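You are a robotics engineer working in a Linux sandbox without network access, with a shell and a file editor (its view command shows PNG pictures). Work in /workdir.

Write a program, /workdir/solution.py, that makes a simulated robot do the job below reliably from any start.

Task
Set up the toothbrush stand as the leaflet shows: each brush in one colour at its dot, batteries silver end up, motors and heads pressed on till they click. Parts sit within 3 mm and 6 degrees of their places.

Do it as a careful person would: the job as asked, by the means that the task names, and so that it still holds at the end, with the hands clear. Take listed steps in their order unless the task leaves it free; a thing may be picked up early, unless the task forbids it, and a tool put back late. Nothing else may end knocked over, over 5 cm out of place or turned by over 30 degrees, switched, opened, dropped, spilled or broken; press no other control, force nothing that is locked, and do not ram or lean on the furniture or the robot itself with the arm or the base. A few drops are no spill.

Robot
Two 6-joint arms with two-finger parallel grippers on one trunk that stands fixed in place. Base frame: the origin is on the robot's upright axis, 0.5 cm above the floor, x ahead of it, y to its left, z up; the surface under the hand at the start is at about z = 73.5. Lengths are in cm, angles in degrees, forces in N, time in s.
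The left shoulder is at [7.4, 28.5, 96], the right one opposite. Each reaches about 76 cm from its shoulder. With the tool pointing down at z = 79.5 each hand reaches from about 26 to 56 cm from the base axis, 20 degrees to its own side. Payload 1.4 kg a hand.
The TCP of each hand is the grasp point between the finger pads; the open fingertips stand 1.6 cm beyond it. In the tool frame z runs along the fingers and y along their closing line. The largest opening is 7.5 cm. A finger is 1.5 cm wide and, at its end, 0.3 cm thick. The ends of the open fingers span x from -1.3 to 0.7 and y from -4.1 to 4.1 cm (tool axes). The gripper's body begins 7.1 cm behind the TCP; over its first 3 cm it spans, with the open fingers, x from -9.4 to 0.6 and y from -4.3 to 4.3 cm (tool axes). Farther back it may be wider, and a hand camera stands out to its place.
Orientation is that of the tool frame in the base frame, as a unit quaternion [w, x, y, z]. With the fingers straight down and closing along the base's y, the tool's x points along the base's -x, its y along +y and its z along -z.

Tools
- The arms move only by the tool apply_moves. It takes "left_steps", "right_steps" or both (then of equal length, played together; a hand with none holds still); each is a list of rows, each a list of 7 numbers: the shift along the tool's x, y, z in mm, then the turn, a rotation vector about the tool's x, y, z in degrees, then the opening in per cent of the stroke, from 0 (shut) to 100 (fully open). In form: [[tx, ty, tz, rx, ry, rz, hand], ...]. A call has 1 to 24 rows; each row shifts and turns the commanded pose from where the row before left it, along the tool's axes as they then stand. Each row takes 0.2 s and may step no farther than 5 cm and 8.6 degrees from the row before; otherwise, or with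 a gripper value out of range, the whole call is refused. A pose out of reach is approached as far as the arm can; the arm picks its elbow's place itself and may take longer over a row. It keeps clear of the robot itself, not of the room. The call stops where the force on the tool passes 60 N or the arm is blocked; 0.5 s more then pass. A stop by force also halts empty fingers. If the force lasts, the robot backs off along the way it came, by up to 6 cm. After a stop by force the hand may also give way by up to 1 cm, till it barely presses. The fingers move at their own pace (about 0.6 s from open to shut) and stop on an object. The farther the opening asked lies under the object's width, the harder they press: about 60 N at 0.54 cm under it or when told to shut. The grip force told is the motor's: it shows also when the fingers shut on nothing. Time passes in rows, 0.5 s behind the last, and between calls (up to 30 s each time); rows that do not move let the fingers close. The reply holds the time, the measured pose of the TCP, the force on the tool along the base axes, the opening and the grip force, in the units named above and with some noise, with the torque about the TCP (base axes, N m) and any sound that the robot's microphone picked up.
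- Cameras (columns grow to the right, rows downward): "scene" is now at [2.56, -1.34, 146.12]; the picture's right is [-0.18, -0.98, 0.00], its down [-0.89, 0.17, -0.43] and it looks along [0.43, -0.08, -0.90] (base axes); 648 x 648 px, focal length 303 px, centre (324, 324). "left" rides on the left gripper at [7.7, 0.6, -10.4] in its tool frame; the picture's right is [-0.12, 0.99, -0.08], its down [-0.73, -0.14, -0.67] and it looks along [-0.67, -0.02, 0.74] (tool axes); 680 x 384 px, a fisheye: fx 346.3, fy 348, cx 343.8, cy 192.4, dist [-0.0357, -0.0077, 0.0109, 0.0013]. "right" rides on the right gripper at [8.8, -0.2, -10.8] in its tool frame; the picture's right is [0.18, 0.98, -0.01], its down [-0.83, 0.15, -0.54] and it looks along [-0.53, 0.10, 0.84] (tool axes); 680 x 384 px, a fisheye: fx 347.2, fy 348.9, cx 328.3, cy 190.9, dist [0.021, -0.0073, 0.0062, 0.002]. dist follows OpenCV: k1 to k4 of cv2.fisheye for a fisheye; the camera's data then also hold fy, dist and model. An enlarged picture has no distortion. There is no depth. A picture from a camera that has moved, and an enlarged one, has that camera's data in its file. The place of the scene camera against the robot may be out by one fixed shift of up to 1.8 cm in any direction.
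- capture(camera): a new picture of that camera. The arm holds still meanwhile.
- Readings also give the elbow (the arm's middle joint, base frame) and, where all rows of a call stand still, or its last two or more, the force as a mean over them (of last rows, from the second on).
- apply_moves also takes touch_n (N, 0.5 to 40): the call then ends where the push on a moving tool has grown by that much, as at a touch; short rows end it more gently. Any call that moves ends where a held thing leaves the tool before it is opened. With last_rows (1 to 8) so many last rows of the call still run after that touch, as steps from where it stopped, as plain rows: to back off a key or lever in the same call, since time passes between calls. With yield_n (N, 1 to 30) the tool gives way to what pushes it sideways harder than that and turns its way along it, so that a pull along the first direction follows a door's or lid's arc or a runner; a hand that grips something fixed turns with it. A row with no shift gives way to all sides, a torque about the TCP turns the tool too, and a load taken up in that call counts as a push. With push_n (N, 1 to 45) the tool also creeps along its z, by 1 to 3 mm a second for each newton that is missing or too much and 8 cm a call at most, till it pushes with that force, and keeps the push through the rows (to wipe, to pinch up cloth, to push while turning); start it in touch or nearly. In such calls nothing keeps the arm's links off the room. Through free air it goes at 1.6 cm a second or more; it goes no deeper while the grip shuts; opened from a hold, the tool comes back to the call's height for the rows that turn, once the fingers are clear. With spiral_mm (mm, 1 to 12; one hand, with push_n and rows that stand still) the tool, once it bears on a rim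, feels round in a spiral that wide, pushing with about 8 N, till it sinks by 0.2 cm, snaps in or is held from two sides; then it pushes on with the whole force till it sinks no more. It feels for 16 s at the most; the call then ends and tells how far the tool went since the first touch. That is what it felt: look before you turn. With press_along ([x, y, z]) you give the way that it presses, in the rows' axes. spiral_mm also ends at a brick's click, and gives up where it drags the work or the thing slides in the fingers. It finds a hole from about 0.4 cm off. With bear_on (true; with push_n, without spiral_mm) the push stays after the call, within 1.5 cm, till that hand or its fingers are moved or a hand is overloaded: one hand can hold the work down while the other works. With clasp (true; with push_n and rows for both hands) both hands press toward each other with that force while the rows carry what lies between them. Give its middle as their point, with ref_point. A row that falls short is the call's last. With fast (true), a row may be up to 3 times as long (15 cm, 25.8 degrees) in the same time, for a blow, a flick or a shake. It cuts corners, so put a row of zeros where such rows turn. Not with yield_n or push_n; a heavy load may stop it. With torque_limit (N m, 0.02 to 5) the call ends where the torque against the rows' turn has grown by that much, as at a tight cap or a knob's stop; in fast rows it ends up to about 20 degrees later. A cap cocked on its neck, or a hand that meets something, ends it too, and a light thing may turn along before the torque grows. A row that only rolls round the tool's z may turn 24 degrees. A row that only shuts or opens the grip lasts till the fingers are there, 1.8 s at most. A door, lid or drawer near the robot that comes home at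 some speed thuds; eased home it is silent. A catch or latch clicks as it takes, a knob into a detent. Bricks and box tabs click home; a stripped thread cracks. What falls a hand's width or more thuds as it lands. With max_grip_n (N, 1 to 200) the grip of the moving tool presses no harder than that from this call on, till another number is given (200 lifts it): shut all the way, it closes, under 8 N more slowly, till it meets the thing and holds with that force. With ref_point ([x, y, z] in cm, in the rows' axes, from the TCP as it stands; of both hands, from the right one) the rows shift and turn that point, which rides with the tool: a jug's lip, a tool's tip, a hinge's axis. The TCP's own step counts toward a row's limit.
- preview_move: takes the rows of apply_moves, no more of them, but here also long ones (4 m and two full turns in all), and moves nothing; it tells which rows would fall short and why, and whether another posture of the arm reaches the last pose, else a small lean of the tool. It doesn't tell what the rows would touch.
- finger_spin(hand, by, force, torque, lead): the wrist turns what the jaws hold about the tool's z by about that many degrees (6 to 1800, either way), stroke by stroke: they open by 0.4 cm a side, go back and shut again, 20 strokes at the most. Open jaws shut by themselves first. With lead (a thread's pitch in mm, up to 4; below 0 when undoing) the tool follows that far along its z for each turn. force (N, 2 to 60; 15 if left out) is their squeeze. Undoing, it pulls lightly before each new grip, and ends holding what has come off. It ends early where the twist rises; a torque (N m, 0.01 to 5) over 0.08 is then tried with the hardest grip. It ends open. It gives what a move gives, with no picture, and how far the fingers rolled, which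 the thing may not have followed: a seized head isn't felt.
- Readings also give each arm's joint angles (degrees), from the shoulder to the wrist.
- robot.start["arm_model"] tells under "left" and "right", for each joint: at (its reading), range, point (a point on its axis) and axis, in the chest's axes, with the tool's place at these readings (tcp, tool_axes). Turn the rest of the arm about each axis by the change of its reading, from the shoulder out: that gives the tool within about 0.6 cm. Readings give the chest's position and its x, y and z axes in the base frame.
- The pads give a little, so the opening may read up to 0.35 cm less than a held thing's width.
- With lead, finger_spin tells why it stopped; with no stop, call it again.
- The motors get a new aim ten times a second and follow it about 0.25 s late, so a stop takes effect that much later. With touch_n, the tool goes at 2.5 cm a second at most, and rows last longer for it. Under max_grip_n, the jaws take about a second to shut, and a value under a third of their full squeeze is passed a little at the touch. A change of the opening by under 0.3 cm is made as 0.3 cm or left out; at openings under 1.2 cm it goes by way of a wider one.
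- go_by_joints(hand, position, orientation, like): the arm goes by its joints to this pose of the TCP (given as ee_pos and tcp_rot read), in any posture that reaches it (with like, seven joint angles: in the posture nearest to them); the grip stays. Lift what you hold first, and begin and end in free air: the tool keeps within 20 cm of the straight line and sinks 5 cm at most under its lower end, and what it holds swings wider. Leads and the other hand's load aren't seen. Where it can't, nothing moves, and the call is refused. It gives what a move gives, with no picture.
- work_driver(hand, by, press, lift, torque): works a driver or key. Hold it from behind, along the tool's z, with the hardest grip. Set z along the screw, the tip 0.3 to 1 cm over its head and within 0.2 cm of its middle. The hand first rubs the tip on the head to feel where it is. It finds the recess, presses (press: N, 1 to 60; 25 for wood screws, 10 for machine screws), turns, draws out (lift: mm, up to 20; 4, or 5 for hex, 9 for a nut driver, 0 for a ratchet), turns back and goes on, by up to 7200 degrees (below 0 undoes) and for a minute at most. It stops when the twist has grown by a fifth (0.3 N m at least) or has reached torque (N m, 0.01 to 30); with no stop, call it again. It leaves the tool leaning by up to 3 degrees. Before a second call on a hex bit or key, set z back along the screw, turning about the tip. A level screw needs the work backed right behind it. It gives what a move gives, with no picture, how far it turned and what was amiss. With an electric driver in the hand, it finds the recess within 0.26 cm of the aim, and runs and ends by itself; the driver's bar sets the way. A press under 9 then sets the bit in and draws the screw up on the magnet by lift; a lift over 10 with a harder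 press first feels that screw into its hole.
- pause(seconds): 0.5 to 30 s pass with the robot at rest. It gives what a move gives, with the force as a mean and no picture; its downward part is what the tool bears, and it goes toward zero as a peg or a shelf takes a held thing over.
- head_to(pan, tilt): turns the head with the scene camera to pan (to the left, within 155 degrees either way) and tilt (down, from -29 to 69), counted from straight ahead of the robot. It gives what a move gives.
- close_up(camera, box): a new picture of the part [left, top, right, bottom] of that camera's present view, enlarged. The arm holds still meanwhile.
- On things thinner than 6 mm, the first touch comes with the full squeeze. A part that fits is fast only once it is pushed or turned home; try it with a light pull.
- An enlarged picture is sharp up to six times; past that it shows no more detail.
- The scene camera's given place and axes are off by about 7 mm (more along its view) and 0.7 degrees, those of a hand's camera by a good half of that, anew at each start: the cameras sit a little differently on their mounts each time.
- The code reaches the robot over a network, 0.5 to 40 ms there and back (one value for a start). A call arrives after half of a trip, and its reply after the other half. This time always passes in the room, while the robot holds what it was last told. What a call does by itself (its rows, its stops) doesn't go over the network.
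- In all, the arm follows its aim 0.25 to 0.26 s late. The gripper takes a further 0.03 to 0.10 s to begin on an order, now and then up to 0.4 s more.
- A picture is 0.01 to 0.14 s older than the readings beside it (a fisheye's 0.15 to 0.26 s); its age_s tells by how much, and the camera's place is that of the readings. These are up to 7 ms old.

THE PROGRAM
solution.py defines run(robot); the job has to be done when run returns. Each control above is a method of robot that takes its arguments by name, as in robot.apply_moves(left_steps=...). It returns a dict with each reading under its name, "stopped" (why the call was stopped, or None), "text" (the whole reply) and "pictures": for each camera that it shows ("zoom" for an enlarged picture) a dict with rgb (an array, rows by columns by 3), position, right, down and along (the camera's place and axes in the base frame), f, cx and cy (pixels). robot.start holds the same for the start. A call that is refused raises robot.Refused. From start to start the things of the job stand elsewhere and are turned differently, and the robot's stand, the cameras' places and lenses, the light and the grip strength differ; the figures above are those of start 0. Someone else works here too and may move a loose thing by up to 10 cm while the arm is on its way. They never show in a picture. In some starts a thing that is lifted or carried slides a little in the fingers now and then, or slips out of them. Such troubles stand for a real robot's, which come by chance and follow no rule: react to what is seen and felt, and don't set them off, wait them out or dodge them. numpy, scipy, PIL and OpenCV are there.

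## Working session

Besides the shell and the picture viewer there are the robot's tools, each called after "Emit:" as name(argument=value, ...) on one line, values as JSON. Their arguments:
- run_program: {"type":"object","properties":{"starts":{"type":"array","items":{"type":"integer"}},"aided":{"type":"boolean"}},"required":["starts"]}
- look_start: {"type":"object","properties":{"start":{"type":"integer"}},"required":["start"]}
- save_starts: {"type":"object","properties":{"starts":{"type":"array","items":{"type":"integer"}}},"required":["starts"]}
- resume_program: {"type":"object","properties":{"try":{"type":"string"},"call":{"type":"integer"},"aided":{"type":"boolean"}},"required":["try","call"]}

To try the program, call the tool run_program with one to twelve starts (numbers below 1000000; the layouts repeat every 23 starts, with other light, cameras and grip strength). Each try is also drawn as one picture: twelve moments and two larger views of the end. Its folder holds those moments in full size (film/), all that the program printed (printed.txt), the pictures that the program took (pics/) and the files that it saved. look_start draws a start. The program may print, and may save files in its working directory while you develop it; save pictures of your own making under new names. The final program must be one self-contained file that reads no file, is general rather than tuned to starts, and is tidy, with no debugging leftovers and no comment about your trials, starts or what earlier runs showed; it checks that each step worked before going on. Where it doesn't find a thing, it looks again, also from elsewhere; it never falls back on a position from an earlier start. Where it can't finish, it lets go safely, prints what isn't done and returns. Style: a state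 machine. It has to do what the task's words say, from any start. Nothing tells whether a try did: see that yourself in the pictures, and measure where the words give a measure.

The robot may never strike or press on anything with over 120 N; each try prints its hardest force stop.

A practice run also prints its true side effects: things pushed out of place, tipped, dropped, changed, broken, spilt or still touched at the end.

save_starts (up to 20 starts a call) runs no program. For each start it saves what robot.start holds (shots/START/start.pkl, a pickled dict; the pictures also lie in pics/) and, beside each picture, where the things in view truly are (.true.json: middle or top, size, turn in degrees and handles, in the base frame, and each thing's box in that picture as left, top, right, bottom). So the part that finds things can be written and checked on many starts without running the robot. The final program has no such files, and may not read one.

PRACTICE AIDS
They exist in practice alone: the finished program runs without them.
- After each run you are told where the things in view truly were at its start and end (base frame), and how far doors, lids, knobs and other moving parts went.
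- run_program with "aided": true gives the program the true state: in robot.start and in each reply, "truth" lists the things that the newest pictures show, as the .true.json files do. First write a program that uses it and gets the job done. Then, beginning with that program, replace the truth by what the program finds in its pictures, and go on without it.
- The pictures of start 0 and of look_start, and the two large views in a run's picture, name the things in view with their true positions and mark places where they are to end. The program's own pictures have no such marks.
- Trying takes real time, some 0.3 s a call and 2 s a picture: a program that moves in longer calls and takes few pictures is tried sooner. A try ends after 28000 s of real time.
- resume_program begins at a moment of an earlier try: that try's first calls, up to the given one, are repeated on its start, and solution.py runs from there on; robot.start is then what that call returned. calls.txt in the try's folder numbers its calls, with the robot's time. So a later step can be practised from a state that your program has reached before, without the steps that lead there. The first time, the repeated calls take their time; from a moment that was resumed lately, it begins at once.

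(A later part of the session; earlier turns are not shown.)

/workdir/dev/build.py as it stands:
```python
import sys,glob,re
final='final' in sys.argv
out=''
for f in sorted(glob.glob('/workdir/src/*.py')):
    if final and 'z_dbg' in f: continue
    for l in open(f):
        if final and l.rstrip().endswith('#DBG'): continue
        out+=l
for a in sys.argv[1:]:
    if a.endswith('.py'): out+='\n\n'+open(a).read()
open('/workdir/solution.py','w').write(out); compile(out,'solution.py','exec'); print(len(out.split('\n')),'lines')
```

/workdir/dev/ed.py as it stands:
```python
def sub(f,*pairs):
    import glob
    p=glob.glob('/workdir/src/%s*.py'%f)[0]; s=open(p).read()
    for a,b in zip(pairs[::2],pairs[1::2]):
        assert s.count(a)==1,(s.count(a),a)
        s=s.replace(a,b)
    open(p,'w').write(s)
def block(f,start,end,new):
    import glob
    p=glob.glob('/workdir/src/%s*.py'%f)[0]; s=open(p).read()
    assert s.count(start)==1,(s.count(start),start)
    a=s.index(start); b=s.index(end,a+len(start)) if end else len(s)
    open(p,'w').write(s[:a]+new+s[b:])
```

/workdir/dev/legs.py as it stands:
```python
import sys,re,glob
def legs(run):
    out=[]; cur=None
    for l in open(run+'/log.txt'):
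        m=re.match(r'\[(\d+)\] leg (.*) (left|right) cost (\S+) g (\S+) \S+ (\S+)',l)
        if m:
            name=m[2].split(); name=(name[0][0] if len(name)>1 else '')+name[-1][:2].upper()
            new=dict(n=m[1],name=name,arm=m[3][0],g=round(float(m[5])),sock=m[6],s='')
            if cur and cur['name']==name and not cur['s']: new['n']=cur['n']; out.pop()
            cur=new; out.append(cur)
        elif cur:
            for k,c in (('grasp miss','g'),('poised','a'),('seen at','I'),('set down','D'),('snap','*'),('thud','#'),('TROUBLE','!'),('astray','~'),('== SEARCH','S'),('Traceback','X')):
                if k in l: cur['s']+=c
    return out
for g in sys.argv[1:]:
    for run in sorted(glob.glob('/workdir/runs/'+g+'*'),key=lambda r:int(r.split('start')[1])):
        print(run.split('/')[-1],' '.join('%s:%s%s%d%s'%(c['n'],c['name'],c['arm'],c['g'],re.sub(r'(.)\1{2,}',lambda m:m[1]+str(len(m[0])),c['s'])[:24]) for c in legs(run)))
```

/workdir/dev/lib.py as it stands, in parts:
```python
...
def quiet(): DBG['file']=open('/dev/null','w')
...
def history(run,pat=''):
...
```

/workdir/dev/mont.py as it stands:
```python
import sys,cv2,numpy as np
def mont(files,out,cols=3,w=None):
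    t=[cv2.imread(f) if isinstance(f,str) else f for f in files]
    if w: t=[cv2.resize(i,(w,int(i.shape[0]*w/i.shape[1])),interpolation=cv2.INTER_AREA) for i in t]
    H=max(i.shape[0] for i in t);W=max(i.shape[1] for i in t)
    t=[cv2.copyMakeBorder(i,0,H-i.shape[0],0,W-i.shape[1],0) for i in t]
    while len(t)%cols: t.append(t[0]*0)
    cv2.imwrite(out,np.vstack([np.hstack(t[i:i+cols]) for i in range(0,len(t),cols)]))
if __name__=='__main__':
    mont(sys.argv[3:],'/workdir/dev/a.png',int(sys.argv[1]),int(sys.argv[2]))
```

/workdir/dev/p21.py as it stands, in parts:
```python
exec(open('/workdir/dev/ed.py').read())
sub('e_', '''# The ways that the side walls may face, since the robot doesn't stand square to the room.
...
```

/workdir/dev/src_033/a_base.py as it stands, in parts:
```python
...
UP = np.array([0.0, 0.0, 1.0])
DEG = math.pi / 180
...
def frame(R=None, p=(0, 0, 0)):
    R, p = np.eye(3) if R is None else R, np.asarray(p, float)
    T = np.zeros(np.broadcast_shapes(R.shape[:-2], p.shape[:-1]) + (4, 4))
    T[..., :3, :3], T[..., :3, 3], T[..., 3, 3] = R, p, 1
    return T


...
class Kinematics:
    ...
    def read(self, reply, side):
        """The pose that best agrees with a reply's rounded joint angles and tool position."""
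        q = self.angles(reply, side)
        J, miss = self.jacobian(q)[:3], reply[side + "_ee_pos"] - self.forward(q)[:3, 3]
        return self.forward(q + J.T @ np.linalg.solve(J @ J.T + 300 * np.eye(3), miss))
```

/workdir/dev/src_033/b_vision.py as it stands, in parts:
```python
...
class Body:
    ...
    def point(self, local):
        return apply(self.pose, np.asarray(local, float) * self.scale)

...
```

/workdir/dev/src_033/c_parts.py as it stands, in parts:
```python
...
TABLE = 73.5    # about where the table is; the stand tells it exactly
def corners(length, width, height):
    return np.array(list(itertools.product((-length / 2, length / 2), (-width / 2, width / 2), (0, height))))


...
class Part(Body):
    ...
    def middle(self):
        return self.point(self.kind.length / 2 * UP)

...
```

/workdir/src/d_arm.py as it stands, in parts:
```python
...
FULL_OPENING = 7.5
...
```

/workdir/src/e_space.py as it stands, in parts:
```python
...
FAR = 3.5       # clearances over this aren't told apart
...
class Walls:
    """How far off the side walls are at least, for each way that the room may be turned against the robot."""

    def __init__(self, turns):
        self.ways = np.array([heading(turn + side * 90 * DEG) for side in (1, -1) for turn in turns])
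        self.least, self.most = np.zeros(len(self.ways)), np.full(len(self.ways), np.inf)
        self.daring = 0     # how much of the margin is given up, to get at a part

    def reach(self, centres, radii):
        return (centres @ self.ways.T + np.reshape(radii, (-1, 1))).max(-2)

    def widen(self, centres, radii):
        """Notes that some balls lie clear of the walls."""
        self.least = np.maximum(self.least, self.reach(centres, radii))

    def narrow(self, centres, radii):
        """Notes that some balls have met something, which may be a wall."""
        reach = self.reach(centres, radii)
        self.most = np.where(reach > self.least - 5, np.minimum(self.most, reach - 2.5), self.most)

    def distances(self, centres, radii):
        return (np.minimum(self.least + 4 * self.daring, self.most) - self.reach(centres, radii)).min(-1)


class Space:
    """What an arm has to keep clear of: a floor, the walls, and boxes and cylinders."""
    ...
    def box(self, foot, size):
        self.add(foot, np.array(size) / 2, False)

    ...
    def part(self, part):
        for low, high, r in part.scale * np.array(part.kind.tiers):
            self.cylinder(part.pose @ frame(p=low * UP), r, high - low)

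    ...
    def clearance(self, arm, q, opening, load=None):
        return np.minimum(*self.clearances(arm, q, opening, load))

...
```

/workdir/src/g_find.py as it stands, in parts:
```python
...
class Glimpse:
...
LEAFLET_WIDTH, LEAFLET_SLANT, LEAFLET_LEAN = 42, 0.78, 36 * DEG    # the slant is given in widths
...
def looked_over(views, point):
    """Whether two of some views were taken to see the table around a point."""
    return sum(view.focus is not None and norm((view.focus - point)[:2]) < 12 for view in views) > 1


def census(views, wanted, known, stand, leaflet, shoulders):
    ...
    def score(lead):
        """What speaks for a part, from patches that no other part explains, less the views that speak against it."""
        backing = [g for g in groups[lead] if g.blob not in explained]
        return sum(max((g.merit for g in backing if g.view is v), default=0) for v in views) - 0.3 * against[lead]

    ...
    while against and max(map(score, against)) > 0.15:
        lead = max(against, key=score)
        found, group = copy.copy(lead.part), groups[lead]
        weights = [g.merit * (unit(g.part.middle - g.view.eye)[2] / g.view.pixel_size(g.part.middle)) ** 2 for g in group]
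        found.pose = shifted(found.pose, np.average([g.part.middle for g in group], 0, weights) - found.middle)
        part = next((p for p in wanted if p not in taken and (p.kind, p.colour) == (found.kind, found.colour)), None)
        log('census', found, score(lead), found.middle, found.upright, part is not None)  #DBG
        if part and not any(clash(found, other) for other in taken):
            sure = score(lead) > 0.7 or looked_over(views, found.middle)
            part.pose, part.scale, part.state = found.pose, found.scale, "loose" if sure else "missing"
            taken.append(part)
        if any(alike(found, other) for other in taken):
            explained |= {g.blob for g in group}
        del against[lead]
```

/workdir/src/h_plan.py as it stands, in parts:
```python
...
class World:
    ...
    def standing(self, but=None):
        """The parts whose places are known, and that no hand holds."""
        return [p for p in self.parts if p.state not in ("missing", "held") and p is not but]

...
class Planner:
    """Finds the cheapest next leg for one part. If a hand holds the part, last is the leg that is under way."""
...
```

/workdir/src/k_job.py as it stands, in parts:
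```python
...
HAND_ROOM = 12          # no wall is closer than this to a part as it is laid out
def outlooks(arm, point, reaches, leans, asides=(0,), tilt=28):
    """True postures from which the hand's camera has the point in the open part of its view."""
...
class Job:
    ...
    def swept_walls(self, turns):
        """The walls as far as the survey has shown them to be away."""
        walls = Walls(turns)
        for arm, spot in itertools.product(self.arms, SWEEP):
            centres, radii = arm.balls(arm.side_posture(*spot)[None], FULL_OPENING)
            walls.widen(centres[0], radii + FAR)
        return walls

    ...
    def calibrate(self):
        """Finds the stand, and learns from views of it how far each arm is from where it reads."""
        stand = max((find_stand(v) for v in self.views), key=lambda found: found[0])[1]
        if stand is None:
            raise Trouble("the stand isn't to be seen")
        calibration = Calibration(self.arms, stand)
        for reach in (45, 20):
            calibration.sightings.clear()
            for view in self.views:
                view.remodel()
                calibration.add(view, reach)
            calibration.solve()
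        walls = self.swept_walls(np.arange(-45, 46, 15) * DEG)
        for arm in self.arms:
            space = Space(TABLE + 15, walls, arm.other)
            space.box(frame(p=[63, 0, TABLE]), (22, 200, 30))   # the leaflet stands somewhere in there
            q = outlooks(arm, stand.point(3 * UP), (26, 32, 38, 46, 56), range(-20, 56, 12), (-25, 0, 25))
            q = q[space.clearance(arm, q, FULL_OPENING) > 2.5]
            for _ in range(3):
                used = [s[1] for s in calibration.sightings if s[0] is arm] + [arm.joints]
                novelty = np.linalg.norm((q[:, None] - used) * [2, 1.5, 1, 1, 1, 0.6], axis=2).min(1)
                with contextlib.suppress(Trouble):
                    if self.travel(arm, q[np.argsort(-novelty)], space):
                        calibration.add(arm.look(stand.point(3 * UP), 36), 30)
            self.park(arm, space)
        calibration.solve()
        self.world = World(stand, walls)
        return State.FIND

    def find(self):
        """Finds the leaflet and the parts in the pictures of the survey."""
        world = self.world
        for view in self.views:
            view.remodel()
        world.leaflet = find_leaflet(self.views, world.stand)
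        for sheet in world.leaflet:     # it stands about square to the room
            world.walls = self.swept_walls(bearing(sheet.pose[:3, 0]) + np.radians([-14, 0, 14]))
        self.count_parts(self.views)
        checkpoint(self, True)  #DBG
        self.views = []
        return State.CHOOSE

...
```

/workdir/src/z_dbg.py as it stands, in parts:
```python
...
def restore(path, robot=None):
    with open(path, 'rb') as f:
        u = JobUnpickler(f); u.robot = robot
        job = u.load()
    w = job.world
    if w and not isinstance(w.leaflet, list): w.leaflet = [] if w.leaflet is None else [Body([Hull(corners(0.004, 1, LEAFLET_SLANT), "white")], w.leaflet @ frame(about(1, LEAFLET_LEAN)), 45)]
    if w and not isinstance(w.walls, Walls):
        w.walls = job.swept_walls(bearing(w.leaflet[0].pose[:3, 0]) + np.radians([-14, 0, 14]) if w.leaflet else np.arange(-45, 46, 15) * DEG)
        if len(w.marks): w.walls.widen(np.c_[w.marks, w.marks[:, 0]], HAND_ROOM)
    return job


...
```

```bash
cd /workdir && python3 - <<'E'
exec(open('/workdir/dev/ed.py').read())
sub('g_','sure = score(lead) > 0.7 or looked_over(views, found.middle)','sure = score(lead) > 0.7 or looked_over(views, found.middle) or part.sought > 1')
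E
cat > dev/t86.py <<'E'
exec(open('/workdir/dev/lib.py').read())
quiet()
runs={}
for f in sorted(glob.glob('/workdir/runs/0[23]*/job.pkl')):
    if int(f.split('/')[-2][:3])>=22: runs[int(f.split('start')[1].split('/')[0])%23]=f
for k in sorted(runs):
    d=os.path.dirname(runs[k]); cks=sorted(glob.glob(d+'/ck/ck_*.pkl'),key=lambda f:int(f.split('ck_')[1][:-4]))
    try: job=restore(cks[0])
    except Exception as e: print(k,d,'ERR',e); continue
    w=job.world; stand=w.stand; out=[]
    for arm in job.arms:
        q=outlooks(arm, stand.point(3 * UP), (26, 32, 38, 46, 56), range(-20, 56, 12), (-25, 0, 25))
        for old in (1,0):
            walls=job.swept_walls(np.arange(-45,46,15)*DEG)
            if old: walls.least+=100
            space=Space(TABLE+15,walls,arm.other); space.box(frame(p=[63, 0, TABLE]), (22, 200, 30))
            if old:
                for y in (-60, 60): space.box(frame(p=[30, y, TABLE]), (100, 20, 80))
            out.append(int((space.clearance(arm,q,FULL_OPENING)>2.5).sum()))
    new=w.walls; oldw=job.swept_walls(np.radians([-24,-8,8,24])); oldw.widen(np.c_[w.marks, w.marks[:, 0]], HAND_ROOM)
    s=''
    for p in w.standing():
        if abs(p.middle[1])>42:
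            p.kind=globals()[p.kind.name.upper()]; c=[]
            for w.walls in (oldw,new): c.append(min(t.min() for t in Planner(w,p,job.arms,None).takes.values()))
            s+=' | %s %.0f,%.0f %.1f>%.1f'%(p,*p.middle[:2],*c)
    print(k,d[-12:],out,new.least.round(0),s,flush=True)
print(walls.least)
E
timeout 550 python3 dev/t86.py
```

```text
0 033_start575 [90, 80, 106, 82] [67. 57. 48. 41. 53. 64.]  | red head 45,-42 0.5>0.5 | green head 41,-44 0.6>0.6 | battery 38,-51 0.4>0.4
1 /029_start47 [82, 68, 83, 71] [46. 38. 32. 52. 64. 74.] 
2 s/024_start2 [90, 75, 84, 71] [55. 45. 36. 47. 59. 72.] 
3 s/023_start3 [105, 86, 87, 70] [71. 59. 44. 47. 52. 55.]  | green handle 48,55 0.6>0.5 | green motor 47,49 3.9>3.9
4 /033_start50 [101, 86, 64, 55] [74. 66. 56. 41. 49. 54.]  | blue handle 21,42 0.8>0.8 | blue motor 52,48 4.1>4.1 | red motor 39,53 3.9>3.5
5 /031_start74 [126, 91, 78, 67] [62. 52. 40. 50. 54. 63.]  | red handle 42,47 0.4>0.3 | green handle 27,44 0.3>0.3 | green motor 33,51 4.1>4.1
6 /029_start29 [87, 76, 80, 70] [66. 54. 44. 40. 48. 56.] 
7 /033_start53 [128, 96, 107, 93] [68. 58. 46. 45. 51. 55.]  | blue motor 34,48 3.6>3.6 | red handle 41,50 0.4>0.3
8 /031_start54 [98, 85, 104, 86] [52. 39. 32. 50. 63. 76.]  | blue motor 48,43 3.2>3.2
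9 /029_start32 [107, 81, 92, 75] [60. 51. 45. 47. 62. 74.]  | red head 38,-43 0.7>0.7 | green head 36,-46 0.6>0.6 | battery 50,-56 0.7>0.7
10 028_start102 [110, 90, 81, 68] [66. 55. 42. 43. 50. 58.]  | red handle 54,44 0.6>0.6 | green motor 45,45 0.5>0.5
11 028_start103 [93, 79, 113, 93] [55. 51. 45. 61. 70. 76.]  | blue head 42,-53 0.4>0.4 | red head 47,-51 0.5>0.5 | green head 45,-46 0.4>0.4 | battery 26,-60 0.5>0.5 | battery 31,-52 0.3>0.3
12 /031_start58 [101, 81, 52, 47] [66. 59. 49. 50. 54. 56.]  | blue handle 70,46 4.6>4.6 | red motor 22,54 5.2>5.2 | green motor 43,46 3.7>3.7 | tube 56,44 0.8>0.8 | beaker 30,49 0.3>0.3
13 028_start105 [93, 78, 76, 60] [68. 56. 42. 44. 52. 62.]  | green handle 46,47 0.3>0.3 | green motor 61,46 4.8>4.8
14 028_start106 [123, 87, 74, 65] [60. 45. 34. 50. 54. 56.]  | blue handle 40,44 0.3>0.3 | red motor 57,48 3.8>3.8
15 028_start107 [87, 78, 79, 70] [69. 58. 44. 40. 47. 56.]  | red handle 53,43 0.5>0.5
16 /022_start16 [75, 59, 99, 82] [64. 53. 46. 43. 56. 66.]  | battery 43,-49 0.4>0.3 | beaker 31,-44 0.3>0.3
17 /033_start63 [44, 38, 82, 61] [55. 51. 44. 59. 75. 87.]  | blue handle 31,-54 0.3>0.3 | blue head 51,-47 0.7>0.7 | red head 52,-44 1.3>1.3 | green head 53,-52 0.9>0.9 | battery 55,-66 1.4>1.4 | beaker 34,-45 0.3>0.3
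18 /022_start18 [106, 91, 95, 80] [66. 59. 49. 34. 43. 50.] 
19 /024_start42 [82, 68, 108, 83] [52. 45. 37. 59. 73. 82.]  | battery 54,-54 1.0>1.0 | battery 34,-46 0.3>0.3 | tube 59,-47 1.3>1.3 | beaker 45,-46 0.3>0.3
20 /031_start66 [94, 81, 106, 90] [75. 61. 47. 35. 44. 54.] 
21 /024_start21 [105, 89, 126, 100] [59. 53. 47. 36. 48. 60.]  | battery 47,-44 0.7>0.7 | beaker 41,-42 0.3>0.3
22 /033_start45 [101, 80, 63, 55] [74. 67. 58. 56. 59. 68.]  | blue handle -7,64 4.4>4.4 | blue motor 19,60 3.4>3.4 | green motor 20,48 2.8>2.8 | beaker 33,60 0.5>0.3
[60.58 56.99 54.02 49.04 41.1  32.93 28.09 28.1  32.94 41.2  49.24 54.31 56.99 60.58]
```

```bash
cd /workdir && python3 - <<'E'
exec(open('/workdir/dev/ed.py').read())
sub('e_','for side in (1, -1) for turn in turns','for side in (1, 0, -1) for turn in turns','How far off the side walls are','How far off the walls are')
sub('k_','''            space.box(frame(p=[63, 0, TABLE]), (22, 200, 30))   # the leaflet stands somewhere in there
''','',
'''np.radians([-14, 0, 14]))
''','''np.radians([-14, 0, 14]))
            world.walls.widen(sheet.point(corners(0, 1, LEAFLET_SLANT)), FAR)
''')
sub('z_',"        if len(w.marks):","        for s in w.leaflet: w.walls.widen(s.point(corners(0, 1, LEAFLET_SLANT)), FAR)\n        if len(w.marks):")
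E
sed -i 's/space=Space(TABLE+15,walls,arm.other); space.box(frame(p=\[63, 0, TABLE\]), (22, 200, 30))/space=Space(TABLE+15,walls,arm.other)/; s/^            if old:$/            if old:\n                space.box(frame(p=[63, 0, TABLE]), (22, 200, 30))/; s/HAND_ROOM)$/HAND_ROOM); oldw.least[4:8]+=100/; s/abs(p.middle\[1\])>42/p.middle[0]>55 or k==22/' dev/t86.py; timeout 550 python3 dev/t86.py
```

```text
0 033_start575 [90, 83, 106, 85] [67. 57. 48. 83. 81. 86. 41. 53. 64.] 
1 /029_start47 [82, 70, 83, 73] [46. 38. 32. 95. 87. 86. 52. 64. 74.]  | red head 57,-23 0.8>0.8 | green handle 70,28 1.7>1.7 | green head 58,-18 1.1>1.1 | battery 55,3 1.1>1.1 | tube 65,-32 1.4>1.4
2 s/024_start2 [90, 76, 84, 72] [55. 45. 36. 94. 89. 90. 47. 59. 72.]  | green handle 56,17 0.7>0.7 | battery 59,-2 1.7>1.7 | battery 66,-38 1.4>1.4 | beaker 68,-27 1.9>1.9
3 s/023_start3 [105, 86, 87, 71] [71. 59. 44. 99. 97. 99. 47. 52. 55.]  | blue handle 62,19 1.1>1.1 | blue motor 57,24 3.1>3.1 | blue head 66,-16 1.6>1.6 | red head 62,-7 1.7>1.7 | green head 65,-11 1.7>1.7 | battery 68,13 1.9>1.9 | beaker 57,6 1.1>1.1
4 /033_start50 [101, 86, 64, 56] [74. 66. 56. 79. 81. 90. 41. 49. 54.]  | battery 57,-13 1.1>1.1
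5 /031_start74 [126, 91, 78, 68] [62. 52. 40. 95. 91. 92. 50. 54. 63.]  | blue head 66,-10 2.0>2.0 | red motor 59,35 3.7>3.6 | red head 62,-10 1.5>1.5 | green head 61,-3 1.9>1.9 | battery 63,5 1.8>1.8 | tube 77,-14 5.6>5.6
6 /029_start29 [87, 79, 80, 73] [66. 54. 44. 94. 91. 92. 40. 48. 56.]  | blue motor 60,26 3.0>3.0 | blue head 56,-29 2.1>2.1 | red head 55,-26 1.5>1.5 | green motor 61,38 3.8>3.8 | green head 57,-32 1.7>1.7 | battery 62,-15 1.2>1.2 | battery 57,-9 1.0>1.0 | beaker 56,0 1.2>1.2
7 /033_start53 [128, 97, 107, 95] [68. 58. 46. 78. 77. 83. 45. 51. 55.] 
8 /031_start54 [98, 86, 104, 87] [52. 39. 32. 97. 90. 88. 50. 63. 76.]  | blue head 56,-26 1.1>1.1 | red head 59,-32 1.0>1.0 | green head 57,-23 2.8>2.8 | battery 62,-9 1.4>1.4 | tube 56,-2 2.0>2.0 | beaker 73,-31 2.4>2.4
9 /029_start32 [107, 82, 92, 77] [60. 51. 45. 82. 79. 82. 47. 62. 74.]  | battery 61,-34 2.1>2.1
10 028_start102 [110, 92, 81, 70] [66. 55. 42. 88. 86. 91. 43. 50. 58.]  | battery 63,-25 1.1>1.1
11 028_start103 [93, 80, 113, 94] [55. 51. 45. 94. 86. 83. 61. 70. 76.]  | blue motor 65,5 5.8>5.8 | red motor 66,13 5.3>5.3
12 /031_start58 [101, 81, 52, 47] [66. 59. 49. 89. 91. 95. 50. 54. 56.]  | blue handle 70,46 4.6>4.6 | blue head 56,-2 2.1>2.1 | red head 59,-11 1.2>1.2 | green head 56,-6 1.4>1.4 | tube 56,44 0.8>0.8
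13 028_start105 [93, 80, 76, 64] [68. 56. 42. 89. 87. 91. 44. 52. 62.]  | blue motor 56,19 3.7>3.7 | blue head 62,-20 2.2>2.2 | red head 61,-29 1.0>1.0 | green motor 61,46 4.8>4.8 | green head 59,-22 1.3>1.3 | tube 68,36 4.3>4.3
14 028_start106 [123, 87, 74, 67] [60. 45. 34. 92. 89. 92. 50. 54. 56.]  | blue head 60,-11 1.3>1.3 | red handle 58,19 1.4>1.4 | red motor 57,48 3.8>3.8 | red head 60,-17 1.1>1.1 | green head 61,-5 1.7>1.7
15 028_start107 [87, 81, 79, 73] [69. 58. 44. 86. 85. 88. 40. 47. 56.]  | blue motor 58,22 3.3>3.3 | blue head 58,-34 0.9>0.9 | red head 57,-26 2.0>2.0 | green handle 63,37 1.2>1.2 | green motor 60,29 4.5>4.5 | green head 56,-29 1.0>1.0 | battery 63,-32 1.5>1.5 | beaker 56,-0 1.2>1.2
16 /022_start16 [75, 61, 99, 85] [64. 53. 46. 94. 91. 93. 43. 56. 66.]  | blue handle 64,31 1.2>1.2 | blue motor 65,22 5.3>5.3 | blue head 55,-35 0.9>0.9 | red motor 57,16 4.3>4.3 | red head 56,-39 1.1>1.1 | green handle 56,35 0.6>0.6
17 /033_start63 [44, 39, 82, 60] [55. 51. 44. 99. 90. 86. 59. 75. 87.]  | blue motor 65,0 6.7>6.7 | red motor 59,0 5.3>5.3 | green handle 56,9 0.9>0.9 | green motor 66,12 5.5>5.5 | tube 56,-15 1.2>1.2
18 /022_start18 [106, 94, 95, 84] [66. 59. 49. 86. 87. 94. 34. 43. 50.]  | red motor 56,11 3.0>3.0 | battery 58,-29 1.0>1.0 | battery 62,-31 1.2>1.2
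19 /024_start42 [82, 69, 108, 84] [52. 45. 37. 85. 81. 82. 59. 73. 82.]  | red head 57,-32 1.0>1.0 | green head 56,-38 0.7>0.7 | tube 59,-47 1.3>1.3
20 /031_start66 [94, 82, 106, 90] [75. 61. 47. 89. 88. 94. 35. 44. 54.]  | blue handle 72,38 2.0>2.0 | blue motor 60,19 4.6>4.6
21 /024_start21 [105, 90, 126, 102] [59. 53. 47. 87. 84. 88. 36. 48. 60.]  | red handle 56,6 1.1>1.1 | red motor 59,26 4.3>4.3 | battery 57,-34 0.9>0.9 | battery 62,-36 1.9>1.9
22 /033_start45 [101, 81, 63, 57] [74. 67. 58. 91. 87. 90. 56. 59. 68.]  | blue handle -7,64 4.4>4.4 | blue motor 19,60 3.4>3.4 | blue head 56,-0 1.8>1.8 | red handle 34,-9 0.3>0.3 | red motor 38,40 3.3>3.3 | red head 57,3 3.0>3.0 | green handle 46,23 0.4>0.4 | green motor 20,48 2.8>2.8 | green head 61,-1 2.0>2.0 | battery 64,-9 1.6>1.6 | battery 41,26 0.5>0.5 | battery 27,17 0.5>0.5 | tube 70,11 6.0>6.0 | beaker 33,60 0.5>0.3
[60.58 56.99 54.02 49.04 41.1  32.93 28.09 60.58 61.38 59.25 54.13 59.25 61.38 60.58 28.1  32.94 41.2  49.24 54.31 56.99 60.58]
```

```bash
cd /workdir && python3 dev/build.py
python3 -c "import ast;ast.parse(open('solution.py').read())"; grep -c "fault\|inject" solution.py
```

```text
2936 lines
5
```

Emit:
run_program(starts=[45,68,91,81,130,132,134,136], aided=true)

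```text
start 45: the program ran to its end; ended at 1483 s after 1012 calls; force stops 0; side effects: none; picture: runs/034_start45/film.png
truly, at the start (base frame, cm): toothbrush stand middle [35.5, 20.4, 75.4], turned -37.0 degrees; blue brush handle middle [0.5, 56.7, 76.8], turned -36.0 degrees; battery middle [27.1, 17.1, 75.8], turned 14.0 degrees; red brush handle middle [34.5, -9.3, 76.8], turned -91.0 degrees; battery middle [41.7, 26.4, 75.8], turned -96.0 degrees; green brush handle middle [46.5, 23.0, 76.8], turned -82.0 degrees; battery middle [64.6, -8.9, 75.8], turned -64.0 degrees; yellow rinsing beaker middle [33.7, 59.4, 77.5], turned -155.0 degrees; teal toothpaste tube middle [70.3, 11.2, 78.9], turned -153.0 degrees; blue brush motor middle [19.3, 59.5, 74.6], turned 4.0 degrees; blue brush head middle [56.5, -0.2, 77.2], turned -63.0 degrees; red brush motor middle [38.3, 40.0, 74.6], turned -97.0 degrees; red brush head middle [56.8, 3.0, 77.2], turned -87.0 degrees; green brush motor middle [20.0, 47.9, 74.6], turned 10.0 degrees; green brush head middle [61.2, -1.0, 77.2], turned -66.0 degrees; bathroom door lever middle [51.8, -62.5, 101.4], turned to -0.0 degrees (shut 0.0, open 40.0)
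truly, at the end (base frame, cm): toothbrush stand middle [35.5, 20.4, 75.4], turned -37.0 degrees; blue brush handle middle [32.2, 23.1, 78.3], turned -59.0 degrees; red brush handle middle [36.6, 19.9, 78.3], turned -88.0 degrees; green brush handle middle [40.9, 16.6, 78.3], turned -92.0 degrees; yellow rinsing beaker middle [27.0, 26.9, 79.0], turned 168.0 degrees; teal toothpaste tube middle [45.1, 13.6, 80.4], turned 144.0 degrees; blue brush motor middle [32.2, 23.1, 84.3], turned 173.0 degrees; blue brush head middle [32.1, 23.0, 89.3], turned -37.0 degrees; red brush motor middle [36.6, 19.9, 84.3], turned 162.0 degrees; red brush head middle [36.5, 19.8, 89.3], turned -36.0 degrees; green brush motor middle [40.9, 16.6, 84.3], turned 150.0 degrees; green brush head middle [40.9, 16.5, 89.3], turned -37.0 degrees; toothbrush leaflet middle [59.0, 42.6, 87.6], turned -54.0 degrees; bathroom door lever middle [51.8, -62.5, 101.4], turned to -0.0 degrees (shut 0.0, open 40.0)
truly, parts that move: bathroom door lever turns from 0 (shut) to 40 (open) degrees: -0 at the start, -0 to -0 on the way, -0 at the end
grasp: the beaker isn't where it was
The stand is set up.

start 68: the program ran to its end; ended at 1479 s after 1010 calls; force stops 0; side effects: none; picture: runs/034_start68/film.png
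truly, at the start (base frame, cm): toothbrush stand middle [35.5, 20.4, 75.4], turned -37.0 degrees; blue brush handle middle [0.5, 56.7, 76.8], turned -36.0 degrees; battery middle [27.1, 17.1, 75.8], turned 14.0 degrees; red brush handle middle [34.5, -9.3, 76.8], turned -91.0 degrees; battery middle [41.7, 26.4, 75.8], turned -96.0 degrees; green brush handle middle [46.5, 23.0, 76.8], turned -82.0 degrees; battery middle [64.6, -8.9, 75.8], turned -64.0 degrees; yellow rinsing beaker middle [33.7, 59.4, 77.5], turned -155.0 degrees; teal toothpaste tube middle [70.3, 11.2, 78.9], turned -153.0 degrees; blue brush motor middle [19.3, 59.5, 74.6], turned 4.0 degrees; blue brush head middle [56.5, -0.2, 77.2], turned -63.0 degrees; red brush motor middle [38.3, 40.0, 74.6], turned -97.0 degrees; red brush head middle [56.8, 3.0, 77.2], turned -87.0 degrees; green brush motor middle [20.0, 47.9, 74.6], turned 10.0 degrees; green brush head middle [61.2, -1.0, 77.2], turned -66.0 degrees; bathroom door lever middle [51.8, -62.5, 101.4], turned to -0.0 degrees (shut 0.0, open 40.0)
truly, at the end (base frame, cm): toothbrush stand middle [35.5, 20.4, 75.4], turned -37.0 degrees; blue brush handle middle [32.2, 23.1, 78.3], turned -70.0 degrees; red brush handle middle [36.6, 19.9, 78.3], turned -89.0 degrees; green brush handle middle [41.0, 16.6, 78.3], turned -78.0 degrees; yellow rinsing beaker middle [27.0, 26.9, 79.0], turned 177.0 degrees; teal toothpaste tube middle [45.1, 13.6, 80.4], turned 144.0 degrees; blue brush motor middle [32.2, 23.1, 84.3], turned 161.0 degrees; blue brush head middle [32.1, 23.0, 89.3], turned -37.0 degrees; red brush motor middle [36.6, 19.9, 84.3], turned 151.0 degrees; red brush head middle [36.5, 19.8, 89.3], turned -36.0 degrees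; green brush motor middle [41.0, 16.6, 84.3], turned 162.0 degrees; green brush head middle [40.9, 16.5, 89.3], turned -35.0 degrees; toothbrush leaflet middle [58.5, 42.5, 87.6], turned -53.0 degrees; bathroom door lever middle [51.8, -62.5, 101.4], turned to -0.0 degrees (shut 0.0, open 40.0)
truly, parts that move: bathroom door lever turns from 0 (shut) to 40 (open) degrees: -0 at the start, -0 to -0 on the way, -0 at the end
The stand is set up.

start 91: the program ran to its end; ended at 1360 s after 937 calls; force stops 0; side effects: none; picture: runs/034_start91/film.png
truly, at the start (base frame, cm): toothbrush stand middle [39.5, -10.7, 75.4], turned -82.0 degrees; blue brush handle middle [40.4, 39.7, 76.8], turned -81.0 degrees; battery middle [31.2, -7.0, 75.8], turned -31.0 degrees; red brush handle middle [58.9, -43.6, 76.8], turned -122.0 degrees; battery middle [48.2, -10.8, 75.8], turned -141.0 degrees; green brush handle middle [49.1, -16.6, 76.8], turned -127.0 degrees; battery middle [39.5, -52.0, 75.8], turned -109.0 degrees; yellow rinsing beaker middle [19.9, -30.5, 77.5], turned 157.0 degrees; teal toothpaste tube middle [64.0, 16.5, 78.9], turned 162.0 degrees; blue brush motor middle [55.7, 28.5, 74.6], turned -41.0 degrees; blue brush head middle [39.9, -40.1, 77.2], turned -107.0 degrees; red brush motor middle [55.4, 1.2, 74.6], turned -142.0 degrees; red brush head middle [42.3, -38.0, 77.2], turned -132.0 degrees; green brush motor middle [48.0, 19.8, 74.6], turned -35.0 degrees; green brush head middle [42.6, -44.0, 77.2], turned -111.0 degrees; spares holder middle [40.1, -39.8, 74.4], turned -106.0 degrees
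truly, at the end (base frame, cm): toothbrush stand middle [39.5, -10.7, 75.4], turned -82.0 degrees; blue brush handle middle [39.1, -6.5, 78.3], turned -149.0 degrees; battery middle [39.9, -11.8, 80.6], turned -25.0 degrees; red brush handle middle [39.9, -11.8, 78.3], turned -77.0 degrees; green brush handle middle [40.7, -17.3, 78.3], turned -139.0 degrees; battery middle [40.6, -17.3, 80.6], turned -95.0 degrees; yellow rinsing beaker middle [38.2, -0.2, 79.0], turned -66.0 degrees; teal toothpaste tube middle [41.4, -22.4, 80.4], turned -82.0 degrees; blue brush motor middle [39.1, -6.5, 84.3], turned 30.0 degrees; blue brush head middle [39.0, -6.5, 89.2], turned -82.0 degrees; red brush motor middle [39.9, -11.8, 84.3], turned 57.0 degrees; red brush head middle [39.8, -11.9, 89.2], turned -82.0 degrees; green brush motor middle [40.7, -17.2, 84.3], turned 58.0 degrees; green brush head middle [40.5, -17.3, 89.2], turned -82.0 degrees; spares holder middle [40.1, -39.8, 74.4], turned -106.0 degrees
The stand is set up.

start 81: the program ran to its end; ended at 1837 s after 1155 calls; force stops 0; side effects: none; picture: runs/034_start81/film.png
truly, at the start (base frame, cm): toothbrush stand middle [35.5, 21.0, 75.1], turned -67.0 degrees; blue brush handle middle [68.9, 45.2, 76.6], turned 147.0 degrees; battery middle [37.6, -11.0, 75.5], turned -124.0 degrees; red brush handle middle [23.0, 40.4, 76.6], turned 55.0 degrees; battery middle [51.1, 23.6, 75.5], turned -15.0 degrees; green brush handle middle [32.8, -25.6, 76.6], turned -138.0 degrees; battery middle [51.9, 4.7, 75.5], turned 112.0 degrees; yellow rinsing beaker middle [30.4, 48.5, 77.3], turned -9.0 degrees; teal toothpaste tube middle [56.1, 43.5, 78.7], turned 2.0 degrees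; blue brush motor middle [53.6, 10.9, 76.6], turned -47.0 degrees; blue brush head middle [55.1, -2.8, 77.0], turned -79.0 degrees; red brush motor middle [22.6, 53.5, 74.4], turned -125.0 degrees; red brush head middle [58.1, -11.1, 77.0], turned -49.0 degrees; green brush motor middle [43.0, 44.9, 74.4], turned -30.0 degrees; green brush head middle [55.3, -6.2, 77.0], turned -72.0 degrees; spares holder middle [54.8, -9.2, 74.1], turned -68.0 degrees
truly, at the end (base frame, cm): toothbrush stand middle [35.5, 21.0, 75.1], turned -67.0 degrees; blue brush handle middle [33.9, 25.1, 78.1], turned 120.0 degrees; red brush handle middle [36.1, 20.0, 78.1], turned 71.0 degrees; green brush handle middle [38.3, 14.9, 78.1], turned -127.0 degrees; yellow rinsing beaker middle [31.4, 31.2, 78.8], turned 22.0 degrees; teal toothpaste tube middle [40.3, 10.1, 80.3], turned 115.0 degrees; blue brush motor middle [33.9, 25.1, 84.2], turned -23.0 degrees; blue brush head middle [33.8, 25.1, 89.3], turned -66.0 degrees; red brush motor middle [36.1, 20.0, 84.2], turned -85.0 degrees; red brush head middle [36.0, 20.0, 89.3], turned -66.0 degrees; green brush motor middle [38.3, 14.9, 84.2], turned -105.0 degrees; green brush head middle [38.2, 14.8, 89.3], turned -67.0 degrees; spares holder middle [54.8, -9.2, 74.1], turned -68.0 degrees
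truly, parts that move: bathroom door lever turns from 0 (shut) to 40 (open) degrees: -0 at the start, -0 to -0 on the way, -0 at the end
grasp: the tube isn't where it was
The stand is set up.

start 130: the program ran to its end; ended at 1444 s after 1021 calls; force stops 0; side effects: none; picture: runs/034_start130/film.png
truly, at the start (base frame, cm): toothbrush stand middle [44.7, 0.4, 75.0], turned -100.0 degrees; blue brush handle middle [34.4, -21.9, 76.4], turned 83.0 degrees; battery middle [31.1, -6.7, 75.4], turned 17.0 degrees; red brush handle middle [52.8, 42.2, 76.4], turned 73.0 degrees; battery middle [62.6, -32.2, 75.4], turned -143.0 degrees; green brush handle middle [62.8, 36.4, 76.4], turned -117.0 degrees; battery middle [32.6, -32.3, 75.4], turned -58.0 degrees; yellow rinsing beaker middle [55.5, -0.3, 77.0], turned -27.0 degrees; teal toothpaste tube middle [37.0, -37.7, 78.4], turned -41.0 degrees; blue brush motor middle [58.1, 21.8, 74.3], turned -162.0 degrees; blue brush head middle [57.2, -33.9, 76.7], turned -90.0 degrees; red brush motor middle [46.9, 21.3, 74.3], turned -148.0 degrees; red brush head middle [56.1, -26.4, 76.7], turned -97.0 degrees; green brush motor middle [60.1, 29.1, 74.3], turned -1.0 degrees; green brush head middle [55.7, -29.6, 76.7], turned -74.0 degrees; spares holder middle [53.4, -28.3, 74.0], turned -81.0 degrees
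truly, at the end (base frame, cm): toothbrush stand middle [44.7, 0.4, 75.0], turned -100.0 degrees; blue brush handle middle [45.7, 4.4, 77.8], turned 102.0 degrees; battery middle [43.7, -5.9, 80.0], turned 11.0 degrees; red brush handle middle [44.7, -0.8, 77.8], turned 13.0 degrees; green brush handle middle [43.7, -5.9, 77.8], turned -153.0 degrees; battery middle [44.7, -0.8, 80.0], turned -32.0 degrees; yellow rinsing beaker middle [46.7, 10.5, 78.5], turned -67.0 degrees; teal toothpaste tube middle [42.8, -10.8, 79.9], turned 79.0 degrees; blue brush motor middle [45.7, 4.4, 83.6], turned 98.0 degrees; blue brush head middle [45.6, 4.5, 88.4], turned -101.0 degrees; red brush motor middle [44.7, -0.8, 83.6], turned 59.0 degrees; red brush head middle [44.5, -0.8, 88.4], turned -101.0 degrees; green brush motor middle [43.7, -5.9, 83.6], turned -180.0 degrees; green brush head middle [43.6, -5.9, 88.4], turned -101.0 degrees; spares holder middle [53.4, -28.3, 74.0], turned -81.0 degrees
check: the tube isn't home yet
check: the tube isn't home yet
The stand is set up.

start 132: the program ran to its end; ended at 1707 s after 1293 calls; force stops 0; side effects: none; picture: runs/034_start132/film.png
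truly, at the start (base frame, cm): toothbrush stand middle [46.9, -22.0, 75.7], turned -100.0 degrees; blue brush handle middle [32.1, -53.7, 77.1], turned -62.0 degrees; battery middle [35.6, -17.0, 76.1], turned -83.0 degrees; red brush handle middle [34.9, -4.4, 77.1], turned -152.0 degrees; battery middle [36.8, -25.2, 76.1], turned -95.0 degrees; green brush handle middle [56.6, 9.0, 77.1], turned 166.0 degrees; battery middle [55.2, -65.6, 76.1], turned 102.0 degrees; yellow rinsing beaker middle [34.9, -44.3, 77.8], turned -47.0 degrees; teal toothpaste tube middle [56.8, -15.0, 79.2], turned -38.0 degrees; blue brush motor middle [65.8, 0.4, 75.0], turned -81.0 degrees; blue brush head middle [51.6, -47.0, 77.5], turned -85.0 degrees; red brush motor middle [59.3, 0.4, 75.0], turned -73.0 degrees; red brush head middle [52.4, -43.5, 77.5], turned -88.0 degrees; green brush motor middle [65.1, 11.9, 75.0], turned 180.0 degrees; green brush head middle [54.1, -50.8, 77.5], turned -104.0 degrees; spares holder middle [50.7, -47.9, 74.8], turned -89.0 degrees
truly, at the end (base frame, cm): toothbrush stand middle [46.9, -22.0, 75.7], turned -100.0 degrees; blue brush handle middle [47.8, -17.9, 78.6], turned -2.0 degrees; battery middle [45.9, -28.5, 80.8], turned -105.0 degrees; red brush handle middle [46.9, -23.2, 78.6], turned -161.0 degrees; green brush handle middle [46.0, -28.5, 78.6], turned 125.0 degrees; yellow rinsing beaker middle [48.8, -11.6, 79.3], turned 33.0 degrees; teal toothpaste tube middle [45.1, -33.6, 80.7], turned 80.0 degrees; blue brush motor middle [47.8, -17.9, 84.5], turned 108.0 degrees; blue brush head middle [47.6, -17.8, 89.4], turned -99.0 degrees; red brush motor middle [46.9, -23.2, 84.5], turned 132.0 degrees; red brush head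 middle [46.8, -23.2, 89.4], turned -99.0 degrees; green brush motor middle [46.0, -28.5, 84.5], turned -31.0 degrees; green brush head middle [45.8, -28.5, 89.4], turned -100.0 degrees; spares holder middle [50.7, -47.9, 74.8], turned -89.0 degrees
approach: the red motor isn't where it was
insert: the green motor doesn't go in
carry: the arm fell short
carry: the arm fell short
The stand is set up.

start 134: the program ran to its end; ended at 1200 s after 862 calls; force stops 0; side effects: none; picture: runs/034_start134/film.png
truly, at the start (base frame, cm): toothbrush stand middle [34.7, -7.1, 75.3], turned -79.0 degrees; blue brush handle middle [45.0, 12.0, 76.8], turned 173.0 degrees; battery middle [34.3, -45.6, 75.7], turned 170.0 degrees; red brush handle middle [33.4, 36.6, 76.8], turned -25.0 degrees; battery middle [53.6, -53.6, 75.7], turned 103.0 degrees; green brush handle middle [52.6, -9.8, 76.8], turned 34.0 degrees; battery middle [46.2, -23.3, 75.7], turned -126.0 degrees; yellow rinsing beaker middle [44.9, -45.2, 77.5], turned -102.0 degrees; teal toothpaste tube middle [58.6, -46.1, 79.0], turned 125.0 degrees; blue brush motor middle [43.5, 25.0, 76.8], turned -62.0 degrees; blue brush head middle [54.1, -28.9, 77.2], turned -83.0 degrees; red brush motor middle [30.7, 15.8, 74.6], turned -52.0 degrees; red brush head middle [56.6, -31.6, 77.2], turned -96.0 degrees; green brush motor middle [37.5, 26.4, 74.6], turned 62.0 degrees; green brush head middle [55.2, -37.2, 77.2], turned -51.0 degrees; spares holder middle [53.0, -34.6, 74.3], turned -81.0 degrees
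truly, at the end (base frame, cm): toothbrush stand middle [34.7, -7.1, 75.3], turned -79.0 degrees; blue brush handle middle [34.1, -2.7, 78.4], turned 146.0 degrees; battery middle [35.2, -8.2, 80.7], turned 175.0 degrees; red brush handle middle [35.1, -8.2, 78.4], turned -20.0 degrees; battery middle [34.0, -2.7, 80.7], turned 161.0 degrees; green brush handle middle [36.2, -13.7, 78.4], turned 44.0 degrees; battery middle [36.2, -13.7, 80.7], turned -127.0 degrees; yellow rinsing beaker middle [32.8, 3.9, 79.1], turned -12.0 degrees; teal toothpaste tube middle [37.3, -19.0, 80.6], turned -78.0 degrees; blue brush motor middle [34.1, -2.7, 84.5], turned -102.0 degrees; blue brush head middle [33.9, -2.7, 89.6], turned -78.0 degrees; red brush motor middle [35.1, -8.2, 84.5], turned -61.0 degrees; red brush head middle [35.0, -8.3, 89.6], turned -78.0 degrees; green brush motor middle [36.2, -13.7, 84.5], turned 129.0 degrees; green brush head middle [36.1, -13.7, 89.6], turned -80.0 degrees; spares holder middle [53.0, -34.6, 74.3], turned -81.0 degrees
The stand is set up.

start 136: the program ran to its end; ended at 1252 s after 919 calls; force stops 0; side effects: none; picture: runs/034_start136/film.png
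truly, at the start (base frame, cm): toothbrush stand middle [37.9, -6.5, 76.7], turned -93.0 degrees; blue brush handle middle [50.2, 14.4, 78.1], turned 70.0 degrees; battery middle [57.1, -33.7, 77.1], turned -170.0 degrees; red brush handle middle [56.4, 5.5, 78.1], turned 171.0 degrees; battery middle [62.1, -36.1, 77.1], turned 126.0 degrees; green brush handle middle [51.1, -10.3, 78.1], turned -137.0 degrees; battery middle [47.2, -43.8, 77.1], turned 79.0 degrees; yellow rinsing beaker middle [41.4, -42.0, 78.8], turned -37.0 degrees; teal toothpaste tube middle [31.5, -35.7, 80.2], turned 39.0 degrees; blue brush motor middle [43.0, 21.7, 76.0], turned 161.0 degrees; blue brush head middle [49.2, -28.4, 78.5], turned -112.0 degrees; red brush motor middle [59.0, 25.5, 76.0], turned -3.0 degrees; red brush head middle [52.2, -24.9, 78.5], turned -85.0 degrees; green brush motor middle [35.4, 20.3, 76.0], turned 170.0 degrees; green brush head middle [50.5, -36.5, 78.5], turned -88.0 degrees; spares holder middle [47.8, -30.1, 75.7], turned -97.0 degrees
truly, at the end (base frame, cm): toothbrush stand middle [38.1, -6.7, 76.7], turned -93.0 degrees; blue brush handle middle [38.5, -2.5, 79.6], turned 46.0 degrees; red brush handle middle [38.2, -7.9, 79.6], turned 158.0 degrees; green brush handle middle [37.9, -13.2, 79.6], turned -129.0 degrees; battery middle [38.3, -7.9, 81.8], turned 90.0 degrees; yellow rinsing beaker middle [38.8, 3.9, 80.3], turned 39.0 degrees; teal toothpaste tube middle [37.8, -18.3, 81.7], turned -93.0 degrees; blue brush motor middle [38.5, -2.5, 85.5], turned 52.0 degrees; blue brush head middle [38.4, -2.5, 90.4], turned -94.0 degrees; red brush motor middle [38.2, -7.9, 85.5], turned 127.0 degrees; red brush head middle [38.1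, -7.9, 90.4], turned -92.0 degrees; green brush motor middle [37.9, -13.2, 85.5], turned 121.0 degrees; green brush head middle [37.8, -13.2, 90.4], turned -93.0 degrees; spares holder middle [47.8, -30.1, 75.7], turned -97.0 degrees
The stand is set up.
```

```bash
cd /workdir && python3 dev/legs.py 034 | cut -c1-900; cat > dev/t87.py <<'E'
exec(open('/workdir/dev/lib.py').read())
history(sys.argv[1],sys.argv[2])
E
python3 dev/t87.py 034_start45 leaflet; python3 dev/t87.py 034_start68 leaflet; python3 dev/t87.py 034_start45 beaker | head -5; python3 dev/t87.py 034_start136 stand;  python3 dev/t87.py 034_start130 tube
```

```text
034_start45 78:bHAl5gaI 112:rHAl10ga3I 158:gHAl10gaaI 200:BAr40gaaI 242:BAl5gaaI 282:BAl5gaaI 323:bMOl80gD 351:bMOl55gD 379:bMOl10ga3IaaI* 440:rMOl55gD 469:rMOl10gaaIa3I* 536:gMOl55gD 568:gMOl10gaaI* 617:bHEl30ggaI* 662:rHEl30gaaI* 712:gHEr40g3D 761:gHEl10gaaI* 812:TUl60g3D 862:TUl0ga3I 916:BEl5!S 939:BEl-25ga3I
034_start68 78:bHAl5ga4I 135:rHAl10ga3I 184:gHAl10ga3I 229:BAr45ggaI 274:BAl10ga3I 318:BAl5gaaI 361:bMOl80ggD 391:bMOl55gD 423:bMOl10gaaI* 475:rMOl55gD 503:rMOl10ga3I* 554:gMOl55gD 583:gMOl10gaaI* 632:bHEl30gaI* 690:rHEl30gga3I* 749:gHEr40ggD 787:gHEl10gaaI* 834:TUl60ggD 876:TUl0ga4I 932:BEl0g3a3I
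034_start81 79:rHAl5ga3I 131:gHAr30gaaI 176:bHAl60ga3I 229:BAl10gaI 263:BAl15gaI 301:BAl15ggaI 344:bMOl15ggaaI* 388:rMOl-90gD 416:rMOr55gD 444:rMOl10gaaI* 485:gMOl95gD 513:gMOr55gD 541:gMOl10gaaI* 585:bHEl35gaaI* 639:rHEr25gD 673:rHEl10gaI* 721:gHEr35ga3I* 786:TUl-10gg!S 905:BEl5ga4IS 974:TUl85gD 1006:TUl80gD 1040:TUr70gaaI 1111:TUr-30g
034_start91 68:bHAl15gaI 105:rHAr25gga3I 157:gHAr20gaaI 197:BAr10gaI 232:BAr10gaI 268:BAr10ga3I 322:bMOl90gD 357:bMOl55gD 386:bMOr10gaI* 425:rMOl55ggD 462:rMOr10gaaI* 510:gMOl85gD 537:gMOl55gD 567:gMOr10gaI* 607:bHEr10gaaI* 668:rHEr10ga3I* 734:gHEr10ga3I* 792:TUl35gD 824:TUr-20gaaI 868:BEr-30ga3I
034_start130 69:bHAr25ga5I 121:rHAl15ga4I 177:gHAl30gaaI 224:BAr10gaaI 268:BAr15gaaI 314:BAr30ggaaI 360:bMOl-45gD 390:bMOl15ga3I* 449:rMOl-40gD 478:rMOl15gaaI* 529:gMOl115gD 559:gMOr55gD 590:gMOr10gaaI* 638:bHEr35gaaI* 703:rHEr25ga4I* 775:gHEr20ga3I* 833:TUr40gga3I! 889:TUr40g! 913:BEl35gaaI 953:TUr-25g 993:bHEl20
034_start132 66:bHAr10ga3I 118:rHAr10gaaI 160:gHAr45ga3I 210:BAr10gaaI 254:BAr10gaaI 299:BAr35gaaI 340:bMOl135gD 368:bMOr-40ggD 398:bMOr10ga4IaaI* 487:rMOr90!S 508:rMOr-55gD 537:rMOr-40ggD 570:rMOr10gaaI* 622:gMOl-40ggD 673:gMOr10gga4Ia3IaaIaaIaaIa3Ia3Ia 907:gMOr10~! 912:gMOr10~! 917:gMOr10aaI* 957:bHEr10ggaI* 1009:rHEr10gga5I* 1081:gHEr20ga5I* 1156:TUr40gga5I 1219:BEr10gga3I
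034_start134 70:bHAl10ga3I 118:rHAl10ga3I 164:gHAr15gaaI 203:BAr10gaI 239:BAr10ga3I 283:BAr20gaaI 326:bMOl10gaaI* 375:rMOr-45gD 406:rMOr10ga4I* 474:gMOl55gD 504:gMOr10gaaI* 557:bHEr10gaI* 608:rHEr10ga3I* 672:gHEr10ggaI* 725:TUr40g3a4I 788:BEr10ga3I
034_start136 70:bHAl10gaI 107:rHAl25ggaaI 155:gHAr10gaaI 198:BAr15ggaaI 244:BAr10gga4I 302:BAr30gga3I 354:bMOl-40gD 384:bMOl10gaaI* 426:rMOl105gD 455:rMOl55gD 484:rMOl20gaaI* 533:gMOl-40gD 563:gMOr25ggaaI* 612:bHEr15gaaI* 662:rHEr10ggaaI* 711:gHEr10ga4I* 772:TUr-15ga3I 823:BEr10ga3I 891:bHEr15
3 toothbrush leaflet [58.5, 42.3, 87.6] -53.0 0 [73.3, 101.9]
922 toothbrush leaflet [58.7, 42.4, 87.6] -54.0 0 [73.3, 101.9]
925 toothbrush leaflet [59.0, 42.6, 87.6] -54.0 0 [73.3, 101.9]
3 toothbrush leaflet [58.5, 42.3, 87.6] -53.0 0 [73.3, 101.9]
935 toothbrush leaflet [58.5, 42.5, 87.6] -53.0 0 [73.3, 101.9]
0 yellow rinsing beaker [33.7, 59.4, 77.5] -155.0 0 [73.3, 81.6]
922 yellow rinsing beaker [41.8, 62.8, 77.5] -152.0 0 [73.4, 81.6]
952 yellow rinsing beaker [41.7, 62.7, 79.8] -152.0 0 [75.6, 83.9]
953 yellow rinsing beaker [31.5, 30.7, 85.3] 173.0 3 [81.0, 89.6]
954 yellow rinsing beaker [27.2, 27.5, 83.1] 169.0 2 [78.8, 87.3]
0 toothbrush stand [37.9, -6.5, 76.7] -93.0 0 [74.7, 78.7]
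150 toothbrush stand [38.1, -6.7, 76.7] -93.0 0 [74.7, 78.7]
0 teal toothpaste tube [37.0, -37.7, 78.4] -41.0 0 [73.0, 83.8]
850 teal toothpaste tube [36.9, -37.9, 78.4] -40.0 2 [73.0, 83.9]
851 teal toothpaste tube [37.1, -37.9, 81.8] -40.0 2 [76.4, 87.3]
852 teal toothpaste tube [42.9, -11.4, 90.2] 84.0 4 [84.7, 95.7]
853 teal toothpaste tube [42.7, -11.3, 83.9] 85.0 4 [78.4, 89.4]
861 teal toothpaste tube [43.3, -10.9, 82.3] 84.0 1 [76.9, 87.7]
863 teal toothpaste tube [43.0, -10.8, 82.3] 84.0 1 [76.9, 87.7]
869 teal toothpaste tube [43.3, -10.8, 82.3] 84.0 1 [76.9, 87.8]
878 teal toothpaste tube [42.8, -10.9, 80.6] 84.0 1 [75.2, 86.0]
881 teal toothpaste tube [43.1, -10.9, 79.9] 81.0 1 [74.5, 85.3]
883 teal toothpaste tube [42.9, -10.9, 79.9] 81.0 0 [74.5, 85.2]
905 teal toothpaste tube [42.9, -10.8, 79.9] 85.0 1 [74.5, 85.3]
969 teal toothpaste tube [42.9, -10.8, 79.9] 79.0 1 [74.5, 85.3]
```

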